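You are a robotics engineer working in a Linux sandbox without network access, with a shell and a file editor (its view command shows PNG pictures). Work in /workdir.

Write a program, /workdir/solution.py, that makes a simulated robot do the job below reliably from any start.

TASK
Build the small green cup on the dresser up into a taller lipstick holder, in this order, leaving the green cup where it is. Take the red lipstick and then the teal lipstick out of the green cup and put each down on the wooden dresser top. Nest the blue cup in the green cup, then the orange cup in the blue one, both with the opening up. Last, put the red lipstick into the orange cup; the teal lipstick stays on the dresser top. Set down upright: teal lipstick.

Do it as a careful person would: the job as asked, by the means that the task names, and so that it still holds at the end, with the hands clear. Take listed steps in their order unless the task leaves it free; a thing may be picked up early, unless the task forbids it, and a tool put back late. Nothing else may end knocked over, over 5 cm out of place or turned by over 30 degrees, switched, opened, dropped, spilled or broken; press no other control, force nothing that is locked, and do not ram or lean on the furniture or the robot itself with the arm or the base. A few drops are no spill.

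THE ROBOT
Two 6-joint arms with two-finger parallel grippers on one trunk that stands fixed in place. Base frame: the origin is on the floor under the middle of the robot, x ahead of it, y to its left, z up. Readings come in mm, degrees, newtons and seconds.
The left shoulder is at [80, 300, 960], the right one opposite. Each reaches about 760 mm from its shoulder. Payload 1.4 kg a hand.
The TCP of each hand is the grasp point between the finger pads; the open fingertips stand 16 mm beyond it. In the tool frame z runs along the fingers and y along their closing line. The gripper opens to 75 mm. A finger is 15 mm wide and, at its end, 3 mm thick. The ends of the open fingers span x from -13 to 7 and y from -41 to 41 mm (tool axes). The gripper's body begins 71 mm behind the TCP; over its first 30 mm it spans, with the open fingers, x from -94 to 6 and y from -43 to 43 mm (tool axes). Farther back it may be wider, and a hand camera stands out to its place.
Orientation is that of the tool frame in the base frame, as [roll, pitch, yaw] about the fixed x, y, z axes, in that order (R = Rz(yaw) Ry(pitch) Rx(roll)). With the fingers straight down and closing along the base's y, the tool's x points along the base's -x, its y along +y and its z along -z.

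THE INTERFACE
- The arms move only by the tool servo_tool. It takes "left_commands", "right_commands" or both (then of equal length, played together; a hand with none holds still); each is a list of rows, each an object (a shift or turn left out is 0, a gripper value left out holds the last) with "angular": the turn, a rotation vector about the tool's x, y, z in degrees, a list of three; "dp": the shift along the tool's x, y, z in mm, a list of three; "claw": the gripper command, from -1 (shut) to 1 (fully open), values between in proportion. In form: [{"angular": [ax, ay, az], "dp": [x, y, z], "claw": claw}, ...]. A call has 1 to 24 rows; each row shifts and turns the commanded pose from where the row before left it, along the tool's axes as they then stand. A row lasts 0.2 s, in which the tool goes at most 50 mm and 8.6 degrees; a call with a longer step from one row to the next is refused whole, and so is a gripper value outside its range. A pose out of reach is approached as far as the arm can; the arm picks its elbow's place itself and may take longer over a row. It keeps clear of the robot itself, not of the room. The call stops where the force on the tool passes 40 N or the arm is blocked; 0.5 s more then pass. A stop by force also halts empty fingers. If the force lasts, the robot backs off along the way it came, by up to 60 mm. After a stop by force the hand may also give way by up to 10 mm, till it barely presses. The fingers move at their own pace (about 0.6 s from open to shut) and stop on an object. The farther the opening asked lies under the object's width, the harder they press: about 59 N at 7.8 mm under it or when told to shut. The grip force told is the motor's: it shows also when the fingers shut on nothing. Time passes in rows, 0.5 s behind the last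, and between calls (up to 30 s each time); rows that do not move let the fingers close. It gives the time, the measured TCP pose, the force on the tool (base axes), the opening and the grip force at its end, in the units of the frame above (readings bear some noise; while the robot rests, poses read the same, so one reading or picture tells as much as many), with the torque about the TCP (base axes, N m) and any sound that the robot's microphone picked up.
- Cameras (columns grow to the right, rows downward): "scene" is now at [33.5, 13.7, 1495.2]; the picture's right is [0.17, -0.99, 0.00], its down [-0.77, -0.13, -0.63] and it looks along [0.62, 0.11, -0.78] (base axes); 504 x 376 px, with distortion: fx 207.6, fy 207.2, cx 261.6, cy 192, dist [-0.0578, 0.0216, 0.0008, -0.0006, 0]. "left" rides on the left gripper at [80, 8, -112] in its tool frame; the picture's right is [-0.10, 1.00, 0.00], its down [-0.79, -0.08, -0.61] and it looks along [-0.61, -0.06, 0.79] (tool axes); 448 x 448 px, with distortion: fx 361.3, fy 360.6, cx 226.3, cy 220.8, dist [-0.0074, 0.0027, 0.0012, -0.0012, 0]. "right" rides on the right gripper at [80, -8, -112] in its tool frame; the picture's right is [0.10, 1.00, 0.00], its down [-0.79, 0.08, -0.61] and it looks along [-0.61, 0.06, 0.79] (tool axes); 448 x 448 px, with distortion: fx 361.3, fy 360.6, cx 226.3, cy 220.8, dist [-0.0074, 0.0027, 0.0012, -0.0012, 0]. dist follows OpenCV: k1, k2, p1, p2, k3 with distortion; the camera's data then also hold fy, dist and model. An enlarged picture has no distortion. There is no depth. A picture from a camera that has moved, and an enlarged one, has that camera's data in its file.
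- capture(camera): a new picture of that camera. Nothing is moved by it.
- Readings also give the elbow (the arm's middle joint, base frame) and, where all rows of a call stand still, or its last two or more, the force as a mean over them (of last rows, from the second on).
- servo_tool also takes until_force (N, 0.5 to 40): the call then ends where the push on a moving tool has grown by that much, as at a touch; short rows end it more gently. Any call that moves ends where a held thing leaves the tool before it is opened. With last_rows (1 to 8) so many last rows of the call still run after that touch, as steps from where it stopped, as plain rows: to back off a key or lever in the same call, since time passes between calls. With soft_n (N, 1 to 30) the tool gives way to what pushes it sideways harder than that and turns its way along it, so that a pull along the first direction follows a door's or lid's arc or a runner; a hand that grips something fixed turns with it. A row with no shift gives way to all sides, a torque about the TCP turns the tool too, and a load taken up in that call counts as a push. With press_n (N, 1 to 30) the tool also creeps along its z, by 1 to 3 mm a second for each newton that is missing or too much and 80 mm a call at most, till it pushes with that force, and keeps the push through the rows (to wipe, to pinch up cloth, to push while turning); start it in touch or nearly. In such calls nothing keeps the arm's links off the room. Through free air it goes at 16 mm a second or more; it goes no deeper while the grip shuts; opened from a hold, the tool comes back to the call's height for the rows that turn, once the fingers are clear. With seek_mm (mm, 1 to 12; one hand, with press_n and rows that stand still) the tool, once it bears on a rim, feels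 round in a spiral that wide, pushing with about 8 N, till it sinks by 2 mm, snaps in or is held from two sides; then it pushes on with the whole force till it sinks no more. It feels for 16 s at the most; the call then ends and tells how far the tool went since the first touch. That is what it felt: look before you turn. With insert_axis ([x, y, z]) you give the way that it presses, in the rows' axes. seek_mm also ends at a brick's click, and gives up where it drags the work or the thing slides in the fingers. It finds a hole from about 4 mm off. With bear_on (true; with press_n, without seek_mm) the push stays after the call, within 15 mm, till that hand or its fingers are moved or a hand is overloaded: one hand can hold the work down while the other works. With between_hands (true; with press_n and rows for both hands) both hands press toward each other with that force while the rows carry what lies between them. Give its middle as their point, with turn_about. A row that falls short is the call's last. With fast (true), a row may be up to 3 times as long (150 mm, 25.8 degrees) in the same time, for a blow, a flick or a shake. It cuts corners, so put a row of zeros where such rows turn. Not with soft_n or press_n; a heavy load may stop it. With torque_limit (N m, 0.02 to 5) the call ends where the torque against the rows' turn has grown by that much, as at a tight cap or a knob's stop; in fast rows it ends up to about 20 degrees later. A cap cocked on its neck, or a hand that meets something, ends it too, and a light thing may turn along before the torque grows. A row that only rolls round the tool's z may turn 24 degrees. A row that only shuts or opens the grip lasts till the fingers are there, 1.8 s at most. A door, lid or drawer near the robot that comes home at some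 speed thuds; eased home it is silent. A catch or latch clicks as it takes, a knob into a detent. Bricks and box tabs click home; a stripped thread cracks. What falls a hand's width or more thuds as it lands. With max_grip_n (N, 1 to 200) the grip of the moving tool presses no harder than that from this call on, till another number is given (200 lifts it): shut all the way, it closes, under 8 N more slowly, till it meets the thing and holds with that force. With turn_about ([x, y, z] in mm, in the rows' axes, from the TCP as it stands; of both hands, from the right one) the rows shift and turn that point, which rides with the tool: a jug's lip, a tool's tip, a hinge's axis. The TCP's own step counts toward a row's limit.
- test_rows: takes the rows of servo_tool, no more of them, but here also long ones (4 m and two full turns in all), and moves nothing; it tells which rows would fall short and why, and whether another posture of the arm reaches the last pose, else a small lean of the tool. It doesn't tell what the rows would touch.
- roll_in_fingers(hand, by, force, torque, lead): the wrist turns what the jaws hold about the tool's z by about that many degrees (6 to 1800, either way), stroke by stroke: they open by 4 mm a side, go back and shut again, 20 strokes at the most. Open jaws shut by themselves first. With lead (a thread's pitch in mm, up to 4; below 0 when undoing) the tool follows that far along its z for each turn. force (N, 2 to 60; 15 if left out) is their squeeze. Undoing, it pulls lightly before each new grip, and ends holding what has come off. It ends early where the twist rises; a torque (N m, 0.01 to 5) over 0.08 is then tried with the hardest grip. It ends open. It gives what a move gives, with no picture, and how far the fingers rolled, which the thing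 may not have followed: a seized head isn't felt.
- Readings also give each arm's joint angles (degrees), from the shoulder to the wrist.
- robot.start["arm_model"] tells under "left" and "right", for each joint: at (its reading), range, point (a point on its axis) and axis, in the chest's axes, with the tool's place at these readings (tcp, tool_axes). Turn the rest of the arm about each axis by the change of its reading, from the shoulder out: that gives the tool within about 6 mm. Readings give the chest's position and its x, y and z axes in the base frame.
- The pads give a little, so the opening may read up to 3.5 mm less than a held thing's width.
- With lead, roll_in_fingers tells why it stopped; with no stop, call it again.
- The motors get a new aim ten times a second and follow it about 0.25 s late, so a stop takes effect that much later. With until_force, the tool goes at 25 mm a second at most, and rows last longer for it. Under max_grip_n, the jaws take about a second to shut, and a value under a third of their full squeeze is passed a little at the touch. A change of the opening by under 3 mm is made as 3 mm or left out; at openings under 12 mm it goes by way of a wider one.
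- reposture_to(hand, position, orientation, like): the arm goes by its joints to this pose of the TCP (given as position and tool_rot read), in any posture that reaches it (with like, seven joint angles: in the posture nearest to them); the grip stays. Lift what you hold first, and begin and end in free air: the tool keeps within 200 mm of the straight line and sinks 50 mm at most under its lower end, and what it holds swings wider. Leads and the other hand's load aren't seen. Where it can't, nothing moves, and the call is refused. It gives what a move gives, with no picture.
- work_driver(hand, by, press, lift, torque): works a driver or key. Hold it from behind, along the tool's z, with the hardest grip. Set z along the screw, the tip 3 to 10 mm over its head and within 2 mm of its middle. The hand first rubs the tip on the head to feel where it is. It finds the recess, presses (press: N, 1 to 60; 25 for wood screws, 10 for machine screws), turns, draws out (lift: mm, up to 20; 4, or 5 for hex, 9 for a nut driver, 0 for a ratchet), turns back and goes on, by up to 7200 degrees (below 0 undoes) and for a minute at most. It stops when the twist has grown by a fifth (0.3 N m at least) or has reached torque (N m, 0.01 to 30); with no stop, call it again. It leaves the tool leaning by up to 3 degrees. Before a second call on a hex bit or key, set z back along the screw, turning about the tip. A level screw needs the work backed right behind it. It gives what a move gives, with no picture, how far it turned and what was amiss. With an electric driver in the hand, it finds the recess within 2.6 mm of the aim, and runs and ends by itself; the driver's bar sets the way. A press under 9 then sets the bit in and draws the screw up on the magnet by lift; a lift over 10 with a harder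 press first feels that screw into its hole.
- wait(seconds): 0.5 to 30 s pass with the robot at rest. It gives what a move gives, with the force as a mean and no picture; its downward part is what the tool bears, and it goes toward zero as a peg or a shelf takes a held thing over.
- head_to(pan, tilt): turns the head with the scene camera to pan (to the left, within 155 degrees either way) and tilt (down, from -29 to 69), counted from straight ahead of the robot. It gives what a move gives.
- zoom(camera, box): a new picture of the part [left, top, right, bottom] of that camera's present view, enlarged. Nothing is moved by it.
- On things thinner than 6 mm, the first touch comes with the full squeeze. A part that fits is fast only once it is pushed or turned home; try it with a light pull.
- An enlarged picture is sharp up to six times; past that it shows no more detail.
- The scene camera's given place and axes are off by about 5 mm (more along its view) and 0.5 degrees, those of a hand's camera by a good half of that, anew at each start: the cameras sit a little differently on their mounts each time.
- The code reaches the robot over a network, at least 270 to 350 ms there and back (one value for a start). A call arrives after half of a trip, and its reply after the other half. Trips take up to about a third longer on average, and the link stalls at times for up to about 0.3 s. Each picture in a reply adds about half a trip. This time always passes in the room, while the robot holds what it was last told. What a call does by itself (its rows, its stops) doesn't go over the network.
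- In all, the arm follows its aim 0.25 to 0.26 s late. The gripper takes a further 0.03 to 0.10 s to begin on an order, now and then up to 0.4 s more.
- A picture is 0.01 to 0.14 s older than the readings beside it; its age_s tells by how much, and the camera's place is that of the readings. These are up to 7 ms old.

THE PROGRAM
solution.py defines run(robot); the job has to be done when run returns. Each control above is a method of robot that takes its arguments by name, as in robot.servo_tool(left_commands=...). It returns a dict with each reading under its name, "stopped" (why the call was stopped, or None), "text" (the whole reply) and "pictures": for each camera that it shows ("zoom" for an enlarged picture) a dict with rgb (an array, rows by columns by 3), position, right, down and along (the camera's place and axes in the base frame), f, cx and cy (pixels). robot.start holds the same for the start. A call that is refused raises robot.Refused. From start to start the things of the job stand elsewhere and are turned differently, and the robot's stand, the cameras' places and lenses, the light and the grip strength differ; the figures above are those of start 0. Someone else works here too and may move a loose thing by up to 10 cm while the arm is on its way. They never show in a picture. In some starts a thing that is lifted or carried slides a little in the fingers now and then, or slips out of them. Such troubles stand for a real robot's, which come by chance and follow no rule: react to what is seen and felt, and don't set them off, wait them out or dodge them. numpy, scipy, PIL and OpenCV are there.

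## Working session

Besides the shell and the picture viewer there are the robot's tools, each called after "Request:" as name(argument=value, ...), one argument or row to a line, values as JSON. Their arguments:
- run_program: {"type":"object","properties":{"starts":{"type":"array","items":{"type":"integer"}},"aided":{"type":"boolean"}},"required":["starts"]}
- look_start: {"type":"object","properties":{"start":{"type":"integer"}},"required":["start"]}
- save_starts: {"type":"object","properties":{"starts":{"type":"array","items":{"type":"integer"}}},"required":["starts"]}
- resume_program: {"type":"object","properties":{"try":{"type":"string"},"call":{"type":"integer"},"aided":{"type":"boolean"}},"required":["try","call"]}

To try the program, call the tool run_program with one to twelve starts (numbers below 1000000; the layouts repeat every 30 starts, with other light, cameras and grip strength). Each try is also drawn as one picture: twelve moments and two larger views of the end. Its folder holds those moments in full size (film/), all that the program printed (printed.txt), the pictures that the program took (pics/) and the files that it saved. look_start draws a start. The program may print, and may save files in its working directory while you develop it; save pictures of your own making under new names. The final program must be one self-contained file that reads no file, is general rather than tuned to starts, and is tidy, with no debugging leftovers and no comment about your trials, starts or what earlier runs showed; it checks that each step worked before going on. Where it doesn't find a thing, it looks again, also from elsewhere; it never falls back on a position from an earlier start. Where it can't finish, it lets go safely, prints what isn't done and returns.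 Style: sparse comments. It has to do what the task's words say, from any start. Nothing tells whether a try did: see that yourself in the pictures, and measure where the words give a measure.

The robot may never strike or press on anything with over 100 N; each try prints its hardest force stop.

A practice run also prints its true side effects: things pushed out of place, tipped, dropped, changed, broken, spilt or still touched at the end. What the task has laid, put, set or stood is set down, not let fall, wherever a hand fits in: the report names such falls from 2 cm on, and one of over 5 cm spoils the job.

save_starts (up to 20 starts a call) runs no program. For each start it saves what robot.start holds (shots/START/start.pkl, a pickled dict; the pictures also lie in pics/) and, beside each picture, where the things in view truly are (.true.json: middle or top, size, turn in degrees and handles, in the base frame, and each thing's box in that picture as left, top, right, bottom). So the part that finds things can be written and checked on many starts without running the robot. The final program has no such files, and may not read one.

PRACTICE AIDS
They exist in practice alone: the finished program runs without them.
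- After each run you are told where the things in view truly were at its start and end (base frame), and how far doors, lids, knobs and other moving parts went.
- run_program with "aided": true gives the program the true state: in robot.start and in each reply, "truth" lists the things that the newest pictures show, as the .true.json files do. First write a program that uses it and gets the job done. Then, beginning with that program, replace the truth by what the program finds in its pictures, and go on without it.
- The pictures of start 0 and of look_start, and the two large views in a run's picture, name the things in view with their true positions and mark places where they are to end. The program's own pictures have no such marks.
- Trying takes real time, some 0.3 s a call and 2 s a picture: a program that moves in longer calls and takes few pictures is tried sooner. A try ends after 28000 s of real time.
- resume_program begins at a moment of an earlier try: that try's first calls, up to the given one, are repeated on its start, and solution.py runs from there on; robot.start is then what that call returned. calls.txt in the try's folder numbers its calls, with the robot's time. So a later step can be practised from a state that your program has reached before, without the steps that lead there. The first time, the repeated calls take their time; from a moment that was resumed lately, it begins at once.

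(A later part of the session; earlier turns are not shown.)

View /workdir/pics/z.png

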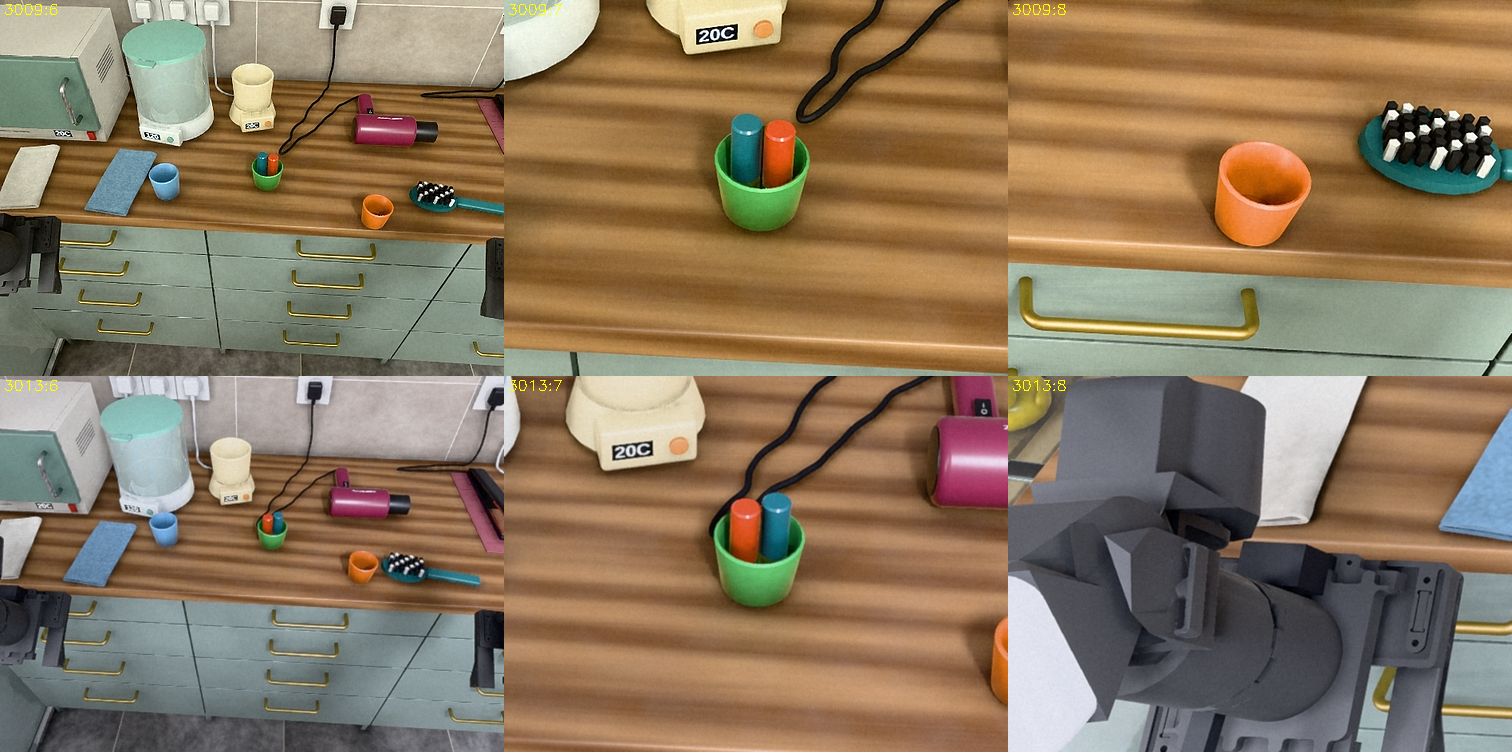

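```bash
cd /workdir/dev; wc -l p*.py wrap.py dbg.py; cat p0_base.py p1_things.py p2_vision.py
```

```text
  110 p0_base.py
  125 p1_things.py
  201 p2_vision.py
   39 p3_hand.py
  253 p4_arm.py
  185 p5_survey.py
  195 p6_plan.py
  165 p7_job.py
   71 wrap.py
   61 dbg.py
 1405 total
"""Builds the green cup up into a lipstick holder.

The head camera keeps a model of the five things. Each grasp and set-down is planned on that model
and then steered by the hand camera, since the hand is not quite where the motors say it is.
"""
import copy

import cv2
import numpy as np
from scipy import ndimage
from scipy.spatial.transform import Rotation

TABLE = 840.0
UP = np.array([0.0, 0.0, 1.0])


def unit(v):
    v = np.asarray(v, float)
    return v / np.maximum(np.linalg.norm(v, axis=-1, keepdims=True), 1e-9)


def norm(v):
    return float(np.linalg.norm(v))


def turn(vector):
    return Rotation.from_rotvec(vector).as_matrix()


def turn_vector(matrix):
    return Rotation.from_matrix(matrix).as_rotvec()


def turn_onto(a, b):
    axis = np.cross(a, b)
    if norm(axis) < 1e-6:
        axis = across(a)[0] * 1e-9
    return turn(unit(axis) * np.arctan2(norm(axis), a @ b))


def across(axis):
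    first = unit(np.cross(axis, UP if abs(axis[2]) < 0.9 else [1.0, 0.0, 0.0]))
    return first, np.cross(axis, first)


def angle(a, b):
    return float(np.degrees(np.arctan2(norm(np.cross(a, b)), a @ b)))


def doubt(shift, degrees):
    """The covariance of a shift and a turn."""
    return np.diag(np.r_[np.ones(3) * shift, np.radians(np.ones(3) * degrees)]) ** 2


def shortfall(have, want):
    """A cost: 0 with the wanted margin, 1 with none, and steeply more below that."""
    return np.maximum(1 - have / want, 0) ** 2 + 6 * np.maximum(-have / want, 0)


def risk(gap, want, harm):
    """A cost: 0 with the wanted gap, slight down to half of it, and about `harm` with none."""
    lack = np.maximum(1 - gap / want, 0)
    return 0.5 * lack ** 2 + harm * lack ** 4


def heading(degrees):
    return np.array([np.cos(np.radians(degrees)), np.sin(np.radians(degrees)), 0.0])


def tool_axes(azimuth, tilt):
    """Fingers `tilt` degrees up from straight down, toward `azimuth`, closing level."""
    z = heading(azimuth) * np.sin(np.radians(tilt)) - UP * np.cos(np.radians(tilt))
    y = heading(azimuth + 90)
    return np.column_stack([np.cross(y, z), y, z])


class Pose:
    def __init__(self, p, axes):
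        self.p, self.axes = np.array(p, float), np.array(axes, float)

    def __matmul__(self, other):
        return Pose(self.p + self.axes @ other.p, self.axes @ other.axes)

    def inverse(self):
        return Pose(-self.axes.T @ self.p, self.axes.T)

    def apply(self, points):
        return np.asarray(points, float) @ self.axes.T + self.p

    def shifted(self, by):
        return Pose(self.p + by, self.axes)

    def displaced(self, twist):
        return Pose(self.p + twist[:3], turn(twist[3:]) @ self.axes)

    def twist_to(self, other):
        return np.r_[other.p - self.p, turn_vector(other.axes @ self.axes.T)]

    def toward(self, other, part):
        spin = turn_vector(self.axes.T @ other.axes)
        return Pose(self.p + part * (other.p - self.p), self.axes @ turn(part * spin))

    def gap(self, other):
        return norm(other.p - self.p), np.degrees(norm(turn_vector(self.axes.T @ other.axes)))


class Setback(Exception):
    """A step has failed; the job goes on from a fresh look."""


# The things are bodies of revolution; a profile lists (radius, height) from the foot's middle round.
def cup_profile(foot, rim, height, wall):
    return [(0, 0), (foot - 2, 0), (foot, 2), (rim, height - 0.5), (rim - 0.5, height),
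            (rim - wall, height), (foot - wall, 2.5), (0, 2.5)]


LIPSTICK = [(0, 0), (9.8, 0), (10.4, 0.8), (10.4, 73.5), (8.9, 75), (0, 75)]
CAP_LENGTH = 48.0
PROFILES = {"green": cup_profile(26.8, 33, 49.2, 2.9), "blue": cup_profile(25.2, 30, 58.3, 3.3),
            "orange": cup_profile(23.2, 29, 48.3, 3.7), "red": LIPSTICK, "teal": LIPSTICK}
CUPS, LIPSTICKS = ("green", "blue", "orange"), ("red", "teal")
# How far above a cup's foot the next cup comes to rest in it.
SEAT = {("blue", "green"): 24.5, ("orange", "blue"): 39.5, ("orange", "green"): 6.0}
FLOOR = 6.0


class Thing:
    def __init__(self, name, middle, axis=UP):
        self.name, self.middle, self.axis = name, np.array(middle, float), unit(axis)
        self.profile = np.array(PROFILES[name], float)
        self.radius, self.height = self.profile.max(axis=0)
        self.profile[:, 1] -= self.height / 2
        self.holder = None
        self.doubt = doubt(1.5, 0.3)

    @property
    def top(self):
        return self.middle + self.axis * self.height / 2

    @property
    def foot(self):
        return self.middle - self.axis * self.height / 2

    @property
    def lean(self):
        return angle(self.axis, UP)

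    def moved(self, pose):
        other = copy.copy(self)
        other.middle, other.axis = pose.apply(self.middle), pose.axes @ self.axis
        return other

    def with_doubt(self, shift, degrees):
        other = copy.copy(self)
        other.doubt = doubt(shift, degrees)
        return other

    def seat(self, name):
        """Where the middle of that thing lies when it is in this cup."""
        height = max(h for r, h in PROFILES[name])
        return self.foot + self.axis * (SEAT.get((name, self.name), FLOOR) + height / 2)

    def distance(self, points):
        """How far the points are from the thing, taken as solid."""
        local = points - self.middle
        h = local @ self.axis
        radius = np.interp(h, [-self.height / 2, self.height / 2], [self.profile[2, 0], self.radius])
        side = np.sqrt(np.maximum((local * local).sum(axis=-1) - h * h, 0)) - radius
        end = np.abs(h) - self.height / 2
        return np.hypot(np.maximum(side, 0), np.maximum(end, 0)) + np.minimum(np.maximum(side, end), 0)

    def ring(self, phases):
        a, b = across(self.axis)
        return np.outer(np.cos(phases), a) + np.outer(np.sin(phases), b)

    def corners(self, count=16):
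        ring = self.ring(np.arange(count) * 2 * np.pi / count)
        return np.vstack([self.middle + r * ring + h * self.axis for r, h in self.profile if r > 0])

    def hit(self, origin, rays):
        """The multiple of each ray at which it first meets the surface."""
        start = origin - self.middle
        h0, dh = start @ self.axis, rays @ self.axis
        p0, dp = start - h0 * self.axis, rays - np.outer(dh, self.axis)
        pp, pd, dd = p0 @ p0, dp @ p0, (dp * dp).sum(axis=1)
        first = np.full(len(rays), np.inf)
        with np.errstate(all="ignore"):
            for (r1, h1), (r2, h2) in zip(self.profile, self.profile[1:]):
                if h1 == h2:
                    t = (h1 - h0) / dh
                    r = np.sqrt(pp + 2 * t * pd + t * t * dd)
                    found = [(t, (r - r1) * (r - r2) <= 0)]
                else:
                    slope = (r2 - r1) / (h2 - h1)
                    r0, dr = r1 + slope * (h0 - h1), slope * dh
                    a, b = dd - dr * dr, pd - r0 * dr
                    root = np.sqrt(b * b - a * (pp - r0 * r0))
                    found = [(t, (h0 + t * dh - h1) * (h0 + t * dh - h2) <= 0)
                             for t in ((-b - root) / a, (root - b) / a)]
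                for t, inside in found:
                    first = np.where(inside & (t > 0) & (t < first), t, first)
        return first

    def outline(self, eye):
        """Points where the surface turns away from the eye or a cap ends, with tangents and outward normals."""
        local = eye - self.middle
        eye_h = local @ self.axis
        eye_r = local - eye_h * self.axis
        steps = np.diff(self.profile, axis=0)
        normals = unit(np.column_stack([steps[:, 1], -steps[:, 0]]))
        ring = self.ring(np.arange(0, 2 * np.pi, 2.0 / self.radius))
        parts = []
        if self.name in LIPSTICKS:
            seam = self.ring(np.arange(0, 2 * np.pi, 1.2 / self.radius))
            seam = seam[seam @ unit(eye_r) > 0.4]
            parts.append((self.top - CAP_LENGTH * self.axis + (self.radius + 0.3) * seam, np.cross(self.axis, seam),
                          np.tile(-self.axis, (len(seam), 1))))
        for i, (r, h) in enumerate(self.profile[:-1]):
            if i:
                points = self.middle + r * ring + h * self.axis
                before, after = (n[0] * ring + n[1] * self.axis for n in normals[i - 1:i + 1])
                keep = ((eye - points) * before).sum(axis=1) * ((eye - points) * after).sum(axis=1) < 0
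                parts.append((points[keep], np.cross(self.axis, ring[keep]), (before + after)[keep]))
            dr, dh = steps[i]
            cosine = (r + dr / dh * (eye_h - h)) / max(norm(eye_r), 1e-6) if dh > 3 else 1
            if abs(cosine) < 1:
                along = np.linspace(0, 1, int(dh / 2) + 2)[1:-1, None]
                for side in (-1, 1):
                    out = cosine * unit(eye_r) + side * np.sqrt(1 - cosine ** 2) * np.cross(self.axis, unit(eye_r))
                    points = self.middle + (r + along * dr) * out + (h + along * dh) * self.axis
                    parts.append((points, np.tile(dr * out + dh * self.axis, (len(points), 1)),
                                  np.tile(out, (len(points), 1))))
        return [np.vstack(part) for part in zip(*parts)]


def colour_masks(lab):
    """Where the picture shows each colour. Red and orange are told by how they differ from the wood."""
    light, a, b = np.moveaxis(cv2.GaussianBlur(lab, (0, 0), 0.8), 2, 0)
    hue, chroma = np.degrees(np.arctan2(b, a)) % 360, np.hypot(a, b)
    wood = (hue > 55) & (hue < 85) & (chroma > 20) & (a < 26)
    wood_a, wood_b = (np.median(a[wood]), np.median(b[wood])) if wood.any() else (14.0, 34.0)
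    warm = (a - wood_a > np.minimum(10, 8 + 0.3 * (b - wood_b))) & (hue > 27) & (hue < 72) & (a > wood_a)
    red = warm & (light > 33) & (hue < np.degrees(np.arctan2(wood_b, wood_a)) - 14.5 - 0.45 * np.maximum(light - 52, 0))
    bluish = hue > 227 - np.clip(1.8 * (light - 72), 0, 35)
    return {"green": (hue > 112) & (hue < 168) & (chroma > 8 + 0.25 * light),
            "teal": (hue >= 168) & ~bluish & (chroma > 3 + 0.15 * light) & (light < 78),
            "blue": bluish & (hue < 295) & (chroma > 6),
            "red": red, "orange": warm & ~red, "warm": warm,
            "wood": (hue > 45) & (hue < 88) & (chroma > 10 + 0.2 * light) & ~warm}


class View:
    def __init__(self, picture):
        self.f = np.array([picture["f"], picture.get("fy", picture["f"])], float)
        self.centre = np.array([picture["cx"], picture["cy"]], float)
        rgb = np.ascontiguousarray(picture["rgb"], np.uint8)
        if "dist" in picture:
            lens = np.array([[self.f[0], 0, self.centre[0]], [0, self.f[1], self.centre[1]], [0, 0, 1]])
            rgb = cv2.undistort(rgb, lens, np.array(picture["dist"], float))
        axes = np.column_stack([picture["right"], picture["down"], picture["along"]])
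        self.pose = Pose(picture["position"], Rotation.from_matrix(axes).as_matrix())
        self.rgb, self.size = rgb, np.array(rgb.shape[1::-1])
        self.lab = cv2.cvtColor(rgb.astype(np.float32) / 255, cv2.COLOR_RGB2Lab)
        self.masks = colour_masks(self.lab)
        self.hidden = np.zeros(rgb.shape[:2], np.uint8)

    def pixels(self, points):
        local = self.pose.inverse().apply(points)
        return self.centre + self.f * local[..., :2] / np.maximum(local[..., 2:], 1.0)

    def rays(self, pixels):
        flat = (np.asarray(pixels, float) - self.centre) / self.f
        return np.concatenate([flat, np.ones_like(flat[..., :1])], axis=-1) @ self.pose.axes.T

    def at_height(self, pixels, z):
        rays = self.rays(pixels)
        return self.pose.p + rays * (z - self.pose.p[2]) / rays[..., 2:]

    def hide(self, points):
        hull = cv2.convexHull(np.clip(self.pixels(points), -5000, 5000).astype(np.int32))
        cv2.fillConvexPoly(self.hidden, hull, 1)

    def mask_of(self, name):
        return self.masks["warm" if name in ("red", "orange") else name]

    def sample(self, image, pixels, border=0):
        grid = pixels.astype(np.float32)
        return cv2.remap(image.astype(np.float32), grid[..., 0], grid[..., 1], cv2.INTER_LINEAR,
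                         borderValue=border)

    def first_seen(self, pixels, things, coloured=False):
        """The index of the thing that each pixel shows, -1 for none (or, if asked, for a lipstick's metal base)."""
        rays = self.rays(pixels.reshape(-1, 2))
        depth = np.array([thing.hit(self.pose.p, rays) for thing in things])
        seen = np.where(np.isfinite(depth.min(axis=0)), depth.argmin(axis=0), -1)
        for i, thing in enumerate(things):
            if coloured and thing.name in LIPSTICKS:
                mine = np.flatnonzero(seen == i)
                points = self.pose.p + rays[mine] * depth[i, mine, None]
                seen[mine[(thing.top - points) @ thing.axis > CAP_LENGTH]] = -1
        return seen.reshape(pixels.shape[:-1])

    def edges(self, thing, things, reach):
        """Looks for the thing's outline within `reach` pixels of where its model puts it.

        Gives the visible outline points, their normals in the picture, the edge found along each
        normal and its weight (0 where there is none).
        """
        points, tangents, outward = thing.outline(self.pose.p)
        rays = points - self.pose.p
        here = self.pixels(points)
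        along = unit(self.pixels(points + 0.1 * unit(tangents)) - here)
        normal = along[:, ::-1] * [1, -1]
        normal *= np.sign(((self.pixels(points + 0.1 * outward) - here) * normal).sum(axis=1))[:, None]
        keep = np.min([other.hit(self.pose.p, rays + 0.2 * unit(outward)) for other in things], axis=0) > 1
        keep &= ((here > 3) & (here < self.size - 4)).all(axis=1) & (rays @ self.pose.axes[:, 2] > 20)
        if keep.any():
            keep &= self.sample(self.hidden, here[:, None])[:, 0] == 0
        points, here, normal, along = points[keep], here[keep], normal[keep], along[keep]
        if not len(points):
            return points, normal, here, np.zeros(0)
        offsets = np.arange(-reach - 3, reach + 3.1, 0.5)
        lines = here[:, None] + offsets[:, None] * normal[:, None]
        colour = np.mean([self.sample(self.lab, lines + side * along[:, None]) for side in (-1, 0, 1)], axis=0)
        change = colour[:, 8:-4] - colour[:, 4:-8]
        strength = np.linalg.norm(change * [0.7, 1, 1], axis=2)
        own = self.sample(self.mask_of(thing.name), lines)
        inner, outer = own[:, :-12], own[:, 12:]
        beyond = self.first_seen(here + 2 * normal, things)
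        names = np.array([other.name for other in things] + [""])[beyond]
        inside = names == thing.name
        alike = ~inside & np.isin(names, ("red", "orange")) & (thing.name in ("red", "orange"))
        score = strength * (0.15 + 0.85 * inner) * np.where(alike[:, None], 1, 1 - 0.85 * outer)
        if thing.name in LIPSTICKS:
            metal = (thing.top - points) @ thing.axis > CAP_LENGTH + 0.5
            score[metal] = 0.4 * strength[metal]
        inside &= thing.name in CUPS
        score[inside] = np.maximum(-change[inside, :, 0], 0)
        score *= self.sample(self.hidden, lines, 1)[:, 6:-6] == 0
        score *= np.exp(-0.5 * (offsets[6:-6] / reach) ** 2)
        best, rows = score.argmax(axis=1), np.arange(len(points))
        peak = np.where(inside[:, None], -change[..., 0], strength)
        for _ in range(3):
            best = np.clip(best, 1, score.shape[1] - 2)
            best += np.argmax([peak[rows, best + k] for k in (-1, 0, 1)], axis=0) - 1
        good = (best > 0) & (best < score.shape[1] - 1) & (score.max(axis=1) > 4)
        best = np.clip(best, 1, score.shape[1] - 2)
        low, middle, high = (peak[rows, best + k] for k in (-1, 0, 1))
        fraction = np.clip(0.5 * (low - high) / np.minimum(low - 2 * middle + high, -1e-6), -1, 1)
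        found = here + (offsets[6:-6][best] + 0.5 * fraction)[:, None] * normal
        return points, normal, found, good * np.clip(score.max(axis=1) / 12, 0, 1) * np.where(inside, 0.5, 1)

    def outline_count(self, thing, things):
        return len(self.edges(thing, things, 2)[0])

    def fit(self, things, others=(), hand=None, mount=None, play=None, reaches=(10, 7, 5, 4, 3, 3, 3)):
        """Moves the things till their outlines lie on the picture's edges.

        A camera on a hand moves too, the hand being thought at `hand` with the covariance `play`.
        Gives for each thing the share of its visible outline that was matched, and how many points that is.
        """
        starts = [(thing.middle.copy(), thing.axis.copy()) for thing in things]
        size = 6 * len(things) + 6
        prior = np.zeros((size, size))
        for i, block in enumerate([thing.doubt for thing in things] + [np.eye(6) * 1e-12 if play is None else play]):
            prior[6 * i:6 * i + 6, 6 * i:6 * i + 6] = np.linalg.inv(block)
        hand, mount = hand or self.pose, mount or Pose(np.zeros(3), np.eye(3))
        for reach in reaches:
            now = self.pose @ mount.inverse()
            rows, misses, weights, owners = [], [], [], []
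            for i, thing in enumerate(things):
                points, normal, found, weight = self.edges(thing, [*things, *others], reach)
                local = self.pose.inverse().apply(points)
                sideways = normal * self.f / local[:, 2:]
                pull = np.column_stack([sideways, -(sideways * local[:, :2]).sum(axis=1) / local[:, 2]]) @ self.pose.axes.T
                row = np.zeros((len(points), size))
                row[:, 6 * i:6 * i + 6] = np.hstack([pull, np.cross(points - thing.middle, pull)])
                row[:, -6:] = -np.hstack([pull, np.cross(points - now.p, pull)])
                rows.append(row)
                misses.append(((found - self.pixels(points)) * normal).sum(axis=1))
                weights.append(weight)
                owners.append(np.full(len(points), i))
            rows, misses, weights, owners = (np.concatenate(v) for v in (rows, misses, weights, owners))
            drift = np.concatenate([np.r_[thing.middle - middle, np.cross(axis, thing.axis)]
                                    for thing, (middle, axis) in zip(things, starts)]
                                   + [hand.twist_to(now)])
            step = np.zeros(size)
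            for scale in np.geomspace(reach, max(0.6, reach / 6), 5):
                robust = weights / (1 + ((misses - rows @ step) / scale) ** 2) ** 2 / (2 * scale) ** 2
                information = prior + rows.T @ (robust[:, None] * rows)
                step = np.linalg.solve(information, rows.T @ (robust * misses) - prior @ drift)
            for i, thing in enumerate(things):
                thing.middle = thing.middle + step[6 * i:6 * i + 3]
                thing.axis = turn(step[6 * i + 3:6 * i + 6]) @ thing.axis
            self.pose = now.displaced(step[-6:]) @ mount
        self.covariance = np.linalg.inv(information)
        matched = (weights > 0) & (np.abs(misses - rows @ step) < 1.5)
        return [(matched[owners == i].sum() / max((owners == i).sum(), 1), int(matched[owners == i].sum()))
                for i in range(len(things))]

    def grid(self, things, margin, step):
        pixels = self.pixels(np.vstack([thing.corners() for thing in things]))
        low = np.clip(pixels.min(axis=0) - margin, -80, self.size + 80)
        high = np.clip(pixels.max(axis=0) + margin, -80, self.size + 80)
        return np.stack(np.meshgrid(*(np.arange(a, b + step, step) for a, b in zip(low, high))), axis=-1)

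    def best_shift(self, things, others=(), reach=75, step=3):
        """The shift in pixels that lays the things best over their colours."""
        grid = self.grid(things, 0, step)
        seen = self.first_seen(grid, [*things, *others], coloured=True)
        pad = int(reach // step)
        wide = np.stack(np.meshgrid(*(grid[0, 0, k] + step * np.arange(-pad, grid.shape[1 - k] + pad)
                                      for k in (0, 1))), axis=-1)
        known = 1 - self.sample(self.hidden, wide, 1)
        score = 0
        for i, thing in enumerate(things):
            votes = (1.6 * self.sample(self.mask_of(thing.name), wide) - 0.6) * known
            score = score + cv2.matchTemplate(votes, (seen == i).astype(np.float32), cv2.TM_CCORR)
        span = np.arange(-pad, pad + 1) * step
        score = score - 2e-5 * max((seen >= 0).sum(), 1) * (span[:, None] ** 2 + span ** 2)
        row, column = np.unravel_index(np.argmax(score), score.shape)
        return np.array([span[column], span[row]], float)

    def overlap(self, thing, others=(), cells=40):
        """How well the thing's model covers the patch of its colour, from 0 to 1."""
        span = np.ptp(self.pixels(thing.corners()), axis=0).max()
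        grid = self.grid([thing], 0.2 * span, 1.4 * span / cells)
        known = self.sample(self.hidden, grid, 1) == 0
        seen = self.first_seen(grid, [thing, *others], coloured=True)
        own = (self.sample(self.mask_of(thing.name), grid) > 0.5) & known & (seen < 1)
        foreign = sum(self.sample(self.masks[name], grid) for name in PROFILES if name != thing.name) > 0.5
        mine = (seen == 0) & known
        covering = mine & foreign & ~own
        return (mine & own).sum() / max((mine | own).sum() - 0.8 * covering.sum(), 10)
```

```bash
cd /workdir/dev; cat p3_hand.py p4_arm.py
```

```text
# A finger's edge as the hand camera sees it and its corners, in tool axes, y counted from its pad.
FINGER_EDGE = np.array([(-27, 0.6, -7.7), (-5.8, 0.1, 16.3), (4.9, 0.4, 17.3), (4.9, 3.3, 17.3), (4.9, 7.8, -7.7)])
FINGER_CORNERS = np.array([(-7, -0.5, 17.5), (6, -0.5, 18), (6, 4, 18), (-7, 4, 17.5), (6, 3, -62), (6, 28, -62),
                           (-80, 2, -62), (-80, 28, -62)])
BODY_CORNERS = np.array([(x, y, z) for x in (-94, 4) for y in (-60, 60) for z in (-100, -60)])


def fingers_at(points, opening):
    return [(points + [0, opening / 2, 0]) * [1, side, 1] for side in (-1, 1)]


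def true_mount(view, mount, opening):
    """Corrects the camera's place on the hand by where the fingertips appear; None if they are not clear."""
    view.pose = mount
    edge = np.vstack([a + (b - a) * (np.arange(n)[:, None] + 0.5) / n
                      for a, b, n in zip(FINGER_EDGE, FINGER_EDGE[1:], (14, 8, 5, 16))])
    span = np.arange(-22, 22.1, 0.5)
    shifts = np.stack(np.meshgrid(span, span), axis=-1).reshape(-1, 1, 2)
    slopes, found = [], []
    for side, points in zip((-1, 1), fingers_at(edge, opening)):
        here = view.pixels(points)
        normal = unit(np.gradient(here, axis=0))[:, ::-1] * [side, -side]
        outer, inner = (view.sample(view.lab[..., 0], here + k * normal + shifts) for k in (1.2, -1.2))
        score = np.clip(outer - inner, -5, 25).mean(axis=1)
        if score.max() < 9:
            return None
        found.append(shifts[score.argmax(), 0])
        slopes.append((view.pixels(points[22] + np.eye(3)) - here[22]).T)
    offset = np.linalg.lstsq(np.vstack(slopes), np.concatenate(found), rcond=None)[0]
    if norm(np.vstack(slopes) @ offset - np.concatenate(found)) > 3:
        return None
    return mount.shifted(-offset)


def read_pose(reply, side):
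    return Pose(reply[f"{side}_position"],
                Rotation.from_euler("xyz", reply[f"{side}_tool_rot"], degrees=True).as_matrix())


ERROR_DOUBT = np.diag(np.r_[np.radians([1, 1, 1.5, 2, 2.5, 3]), 7, 7, 3]) ** 2


class Arm:
    """One arm. Its poses are where the hand truly is, as far as the hand camera has shown."""

    def __init__(self, robot, side):
        self.robot, self.side = robot, side
        self.note(robot.start)
        model, joints = robot.start["arm_model"][side], [0, 1, 3, 4, 5, 6]
        chest = Pose(robot.start["chest position"], np.array(robot.start["chest axes"]).T)
        points, axes = chest.apply(model["point"])[joints], np.array(model["axis"])[joints] @ chest.axes.T
        tool = chest @ Pose(model["tcp"], np.array(model["tool_axes"]).T)
        wrist = points[4] + axes[4] * ((points[5] - points[4]) @ axes[4])
        self.base = np.r_[points[0, :2], points[1, 2]]
        self.links = [norm(b - a) for a, b in zip([self.base, *points[1:4]], [*points[1:4], wrist])]
        self.wrist = tool.inverse().apply(wrist)
        angles, _, own_axes = self.posture(tool.p, tool.axes)
        signs = np.sign((own_axes * axes).sum(axis=1))
        room = np.array(model["range"])[joints] - np.array(model["at"])[joints, None]
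        self.limits = np.sort(angles[:, None] + signs[:, None] * room, axis=1)
        # What the readings miss: an angle at each joint, and a shift between the arm and the head camera.
        self.error = np.r_[np.radians([0, -0.3, -0.5, -1, 0, 0]), 0, 0, 0]
        self.error_doubt, self.last_look, self.has_looked = ERROR_DOUBT, self.read, False
        # Each joint trails its command by its sag, and by its friction in the sense of its last motion (degrees).
        self.sag, self.friction, self.sense = np.zeros(6), np.array([0.2, 0.8, 0.6, 0.6, 0.35, 0.3]), np.zeros(6)
        self.command, self.adrift = self.read, False
        view = View(robot.start["pictures"][side])
        self.given_mount = self.read.inverse() @ view.pose
        self.mount = true_mount(view, self.given_mount, self.opening)
        self.held = None
        self.rest = Pose([300, self.base[1] * 1.15, TABLE + 110], tool_axes(np.sign(self.base[1]) * 5, 25))

    def note(self, reply):
        self.read, self.opening = read_pose(reply, self.side), reply[f"{self.side}_opening"]

    @property
    def pose(self):
        return self.read.displaced(self.error_map(self.read) @ self.error)

    def posture(self, p, axes):
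        """Angles, places and axes of the joints for tool poses; the elbow's angle goes past 0 out of reach."""
        def dot(a, b):
            return (a * b).sum(axis=-1)

        def in_plane(elevation):
            return out * np.cos(elevation)[..., None] + UP * np.sin(elevation)[..., None]

        offset, upper, fore, palm = self.links
        x, z, wrist = axes[..., 0], axes[..., 2], p + axes @ self.wrist
        out = unit((wrist - self.base) * [1, 1, 0])
        side = np.cross(UP, out)
        pitch = np.arctan2(z[..., 2], dot(z, out))
        shoulder, cuff = self.base + offset * out, wrist - palm * in_plane(pitch)
        cosine = (dot(cuff - shoulder, cuff - shoulder) - upper ** 2 - fore ** 2) / (2 * upper * fore)
        bend = np.arccos(np.clip(cosine, -1, 1))
        lift = (np.arctan2(cuff[..., 2] - shoulder[..., 2], dot(cuff - shoulder, out))
                + np.arctan2(fore * np.sin(bend), upper + fore * np.cos(bend)))
        swivel = np.cross(side, in_plane(pitch))
        angles = [np.arctan2(out[..., 1], out[..., 0]), lift, 3 * np.maximum(cosine - 1, 0) - bend, pitch - lift + bend,
                  -np.arcsin(np.clip(dot(z, side), -1, 1)), np.arctan2(dot(np.cross(swivel, x), z), dot(swivel, x))]
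        places = [self.base + 0 * out, shoulder, shoulder + upper * in_plane(lift), cuff, wrist, wrist]
        return (np.degrees(np.stack(angles, axis=-1)), np.stack(places, axis=-2),
                np.stack([UP + 0 * out, -side, -side, -side, swivel, z], axis=-2))

    def spare_reach(self, angles):
        """By how many mm the arm could still stretch."""
        elbow = np.radians(angles[..., 2])
        return sum(self.links[1:3]) * np.where(elbow < 0, 1 - np.cos(elbow / 2), -elbow / 12)

    def strain(self, p, axes):
        """A cost of tool poses that grows as joints near their ends or the elbow straightens."""
        angles = self.posture(p - self.error[6:], axes)[0] - np.degrees(self.error[:6])
        room = np.minimum(angles - self.limits[:, 0], self.limits[:, 1] - angles).min(axis=-1)
        return shortfall(room - 4, 10) + risk(self.spare_reach(angles), 42, 10) + 0.15 * (angles[..., 4] / 60) ** 2

    def error_map(self, pose):
        _, places, axes = self.posture(pose.p, pose.axes)
        return np.hstack([np.vstack([np.cross(axes, pose.p - places).T, axes.T]), np.eye(6, 3)])

    def as_read(self, pose):
        read = pose
        for _ in range(4):
            read = pose.displaced(-self.error_map(read) @ self.error)
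        return read

    def angles(self, pose):
        return self.posture(pose.p, pose.axes)[0]

    def command_for(self, read):
        return read.displaced(self.error_map(read)[:, :6] @ np.radians(self.sag + self.friction * self.sense))

    def within_reach(self, read):
        angles, places, _ = self.posture(read.p, read.axes)
        return read.shifted(max(5 - self.spare_reach(angles), 0) * unit(places[1] - places[3]))

    def move(self, waypoints, pace=25, learn=True):
        """Takes the hand through the waypoints, easing in and out of each leg; pace is in mm a row."""
        rows, pose = [], self.read
        for goal in (self.within_reach(self.as_read(waypoint)) for waypoint in waypoints):
            start, parts = pose, np.linspace(0, 1, 21)
            shift, degrees = start.gap(goal)
            # Joints that turn fast trail unevenly, which takes the hand off its line.
            swing = np.abs(np.diff([self.angles(start.toward(goal, part))[1:4] for part in parts], axis=0)).max(axis=1)
            times = np.r_[0, np.cumsum(np.maximum(7 * swing, max(shift, 4.5 * degrees, 1e-3) / 20))] / pace
            count = int(np.ceil(times[-1]))
            steps = np.ones(count) if count < 3 else np.r_[0.3, 0.7, np.ones(count - 2), 0.7, 0.3]
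            for part in np.interp(np.cumsum(steps) / steps.sum(), times / times[-1], parts):
                before, pose = self.angles(pose), start.toward(goal, part)
                self.sense = np.clip(self.sense + (self.angles(pose) - before) / 0.12, -1, 1)
                rows += self.rows_to(self.command_for(pose))
        for first in range(0, len(rows), 24):
            reply = self.robot.servo_tool(**{f"{self.side}_commands": rows[first:first + 24]})
            self.note(reply)
            stopped = reply["stopped"] or next((key for key in reply if "out of reach" in key), None)
            if stopped:
                self.note(self.robot.wait(seconds=0.5))
                self.command, self.adrift = self.command_for(self.read), True
                raise Setback(f"the {self.side} arm was stopped ({stopped})")
        if self.adrift and len(rows) > 2:
            # A stop leaves the command unknown; in free air it shows in where the hand comes to rest.
            self.command, self.adrift = self.command_for(self.read), False
        elif learn:
            miss = np.clip(self.angles(pose) - self.angles(self.read), -1, 1) * self.sense ** 2
            self.sag = np.clip(self.sag + 0.25 * miss, -2, 2)
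            self.friction = np.clip(self.friction + 0.25 * miss * self.sense, 0.05, 2)

    def rows_to(self, command):
        start, rows = self.command, []
        shift, degrees = start.gap(command)
        count = int(max(shift / 48, degrees / 8.3)) + 1
        for i in range(count):
            pose = start.toward(command, (i + 1) / count)
            step, self.command = self.command.inverse() @ pose, pose
            rows.append({"dp": step.p.tolist(), "angular": np.degrees(turn_vector(step.axes)).tolist()})
        return rows

    def miss(self, pose):
        """How far the hand is off the pose, in mm; its height counts for less, its turn for 1 mm a degree."""
        return max(norm((pose.p - self.pose.p) * [1, 1, 0.6]), pose.gap(self.pose)[1])

    def home_in(self, pose, pace=10):
        for attempt in range(4):
            if self.miss(pose) > 1.2 + 0.25 * attempt:
                self.move([pose], pace)

    def lower(self, depth):
        """Sinks by that much in small steps, or till the load bears on something and the joints stall."""
        start = self.pose
        heights = [start.p[2]]
        for way in np.arange(2.5, depth + 10, 2.5):
            if heights[-1] < start.p[2] - depth + 1:
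                break
            self.move([start.shifted(-way * UP)], learn=False)
            heights.append(self.pose.p[2])
            if len(heights) > 2 and heights[-3] - heights[-1] < 2.2 and heights[-1] > start.p[2] - way + 3:
                self.move([self.pose], learn=False)
                break

    def holding_at(self, middle):
        """The pose, turned as little as may be, in which the held thing stands upright with its middle there."""
        axes = self.pose.axes
        axes = turn_onto(axes @ self.held.axis, UP) @ axes
        return Pose(middle - axes @ self.held.middle, axes)

    def grip(self, opening, **options):
        rows = [{"claw": float(np.clip(opening / 37.5 - 1, -1, 1))}]
        self.note(self.robot.servo_tool(**{f"{self.side}_commands": rows}, **options))

    def view(self):
        """A picture of the hand camera, placed in tool axes, with the hand itself masked."""
        view = View(self.robot.capture(camera=self.side)["pictures"][self.side])
        self.read = view.pose @ self.given_mount.inverse()
        if self.mount is None and self.opening > 70:
            self.mount = true_mount(view, self.given_mount, self.opening)
        view.pose = self.mount or self.given_mount
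        for corners in [*fingers_at(FINGER_CORNERS, self.opening), BODY_CORNERS]:
            view.hide(corners)
        return view

    def look(self, things, focus=()):
        """Learns from a picture where the hand and what it holds truly are.

        Tells whether the things in focus are about where they were thought; None if they are out of sight.
        """
        view = self.view()
        hand, mount = self.pose, view.pose
        if self.held:
            self.find_held(view, [thing.moved(hand.inverse()) for thing in things])
        shift, degrees = self.read.gap(self.last_look)
        loosen = min(0.25 + shift / 400 + degrees / 60, 1.0)
        error_doubt = self.error_doubt + np.diag(np.r_[np.radians([0.4, 0.4, 0.5, 1, 1, 1]), 2, 2, 2] * loosen) ** 2
        error_map = self.error_map(self.read)
        play = error_map @ error_doubt @ error_map.T

        def besides(group):
            load = [self.held.moved(view.pose @ mount.inverse())] if self.held else []
            return [thing for thing in things if thing.name not in {t.name for t in group}] + load

        def fit(group, reaches):
            return view.fit(group, besides(group), hand, mount, play, reaches)

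        view.pose = hand @ mount
        in_sight = [thing for thing in things if view.outline_count(thing, besides([])) > 25]
        main = [thing for thing in in_sight if thing in focus] if focus else in_sight[:1]
        if not main:
            return None
        pixel = view.pixels(main[0].middle)
        blur = view.f[0] * np.sqrt(np.trace(play[:3, :3])) / norm(main[0].middle - view.pose.p)
        shift = view.best_shift(main, besides(main), reach=float(np.clip(4 * blur, 24, 90)))
        depth = view.pose.inverse().apply(main[0].middle)[2]
        view.pose = view.pose.shifted((view.rays(pixel) - view.rays(pixel + shift)) * depth)
        group = [copy.copy(thing) for thing in main]
        matches = fit(group, (12, 9, 7, 5, 4, 3, 3))
        scores = np.array([0.6 * share + 0.4 * view.overlap(thing, besides(group) + [t for t in group if t is not thing])
                           for thing, (share, _) in zip(group, matches)])
        sizes = np.array([view.outline_count(thing, besides(group) + group) for thing in group]) + 1e-6
        twist = hand.twist_to(view.pose @ mount.inverse())
        surprise = twist @ np.linalg.solve(play, twist)
        self.last = scores, surprise, sizes
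        if scores @ sizes / sizes.sum() < 0.5 or (scores[sizes > 60] < 0.35).any() or surprise > 40:
            return False
        rest = [copy.copy(thing) for thing in in_sight if thing not in main]
        if rest:
            before = view.pose, view.covariance
            wider = [copy.copy(thing) for thing in group] + rest
            more = fit(wider, (20, 14, 9, 6, 4, 3, 3))
            if min(share for share, _ in more[len(main):]) > 0.4 and more[0][0] > matches[0][0] - 0.1:
                group = wider
            else:
                view.pose, view.covariance = before
        for thing, fitted in zip(main, group):
            thing.middle, thing.axis = fitted.middle, fitted.axis
        gain = error_doubt @ error_map.T @ np.linalg.inv(play)
        self.error = self.error + gain @ hand.twist_to(view.pose @ mount.inverse())
        self.error_doubt = error_doubt - gain @ (play - view.covariance[-6:, -6:]) @ gain.T
        self.last_look, self.has_looked = self.read, True
        return True

    def find_held(self, view, others):
        """Takes the held thing to be where it was in the fingers, unless the picture shows that it has slid."""
        steady, slid = self.held.with_doubt([0.7, 0.5, 0.7], 0.5), self.held.with_doubt([6, 1, 6], [2, 8, 2])
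        pixel, depth = view.pixels(slid.middle), view.pose.inverse().apply(slid.middle)[2]
        shift = view.best_shift([slid], others, reach=40, step=2)
        slid.middle = slid.middle + (view.rays(pixel + shift) - view.rays(pixel)) * depth * [1, 0, 1]
        (steady_share, _), = view.fit([steady], others, reaches=(5, 4, 3, 3))
        (slid_share, _), = view.fit([slid], others, reaches=(16, 12, 9, 7, 5, 4, 3, 3))
        self.last_held = steady_share, slid_share, angle(steady.axis, slid.axis), norm(steady.middle - slid.middle)
        if max(steady_share, slid_share) < 0.3:
            raise Setback(f"the {steady.name} one is not seen in the hand")
        self.held = slid if slid_share > steady_share + 0.12 else steady
```

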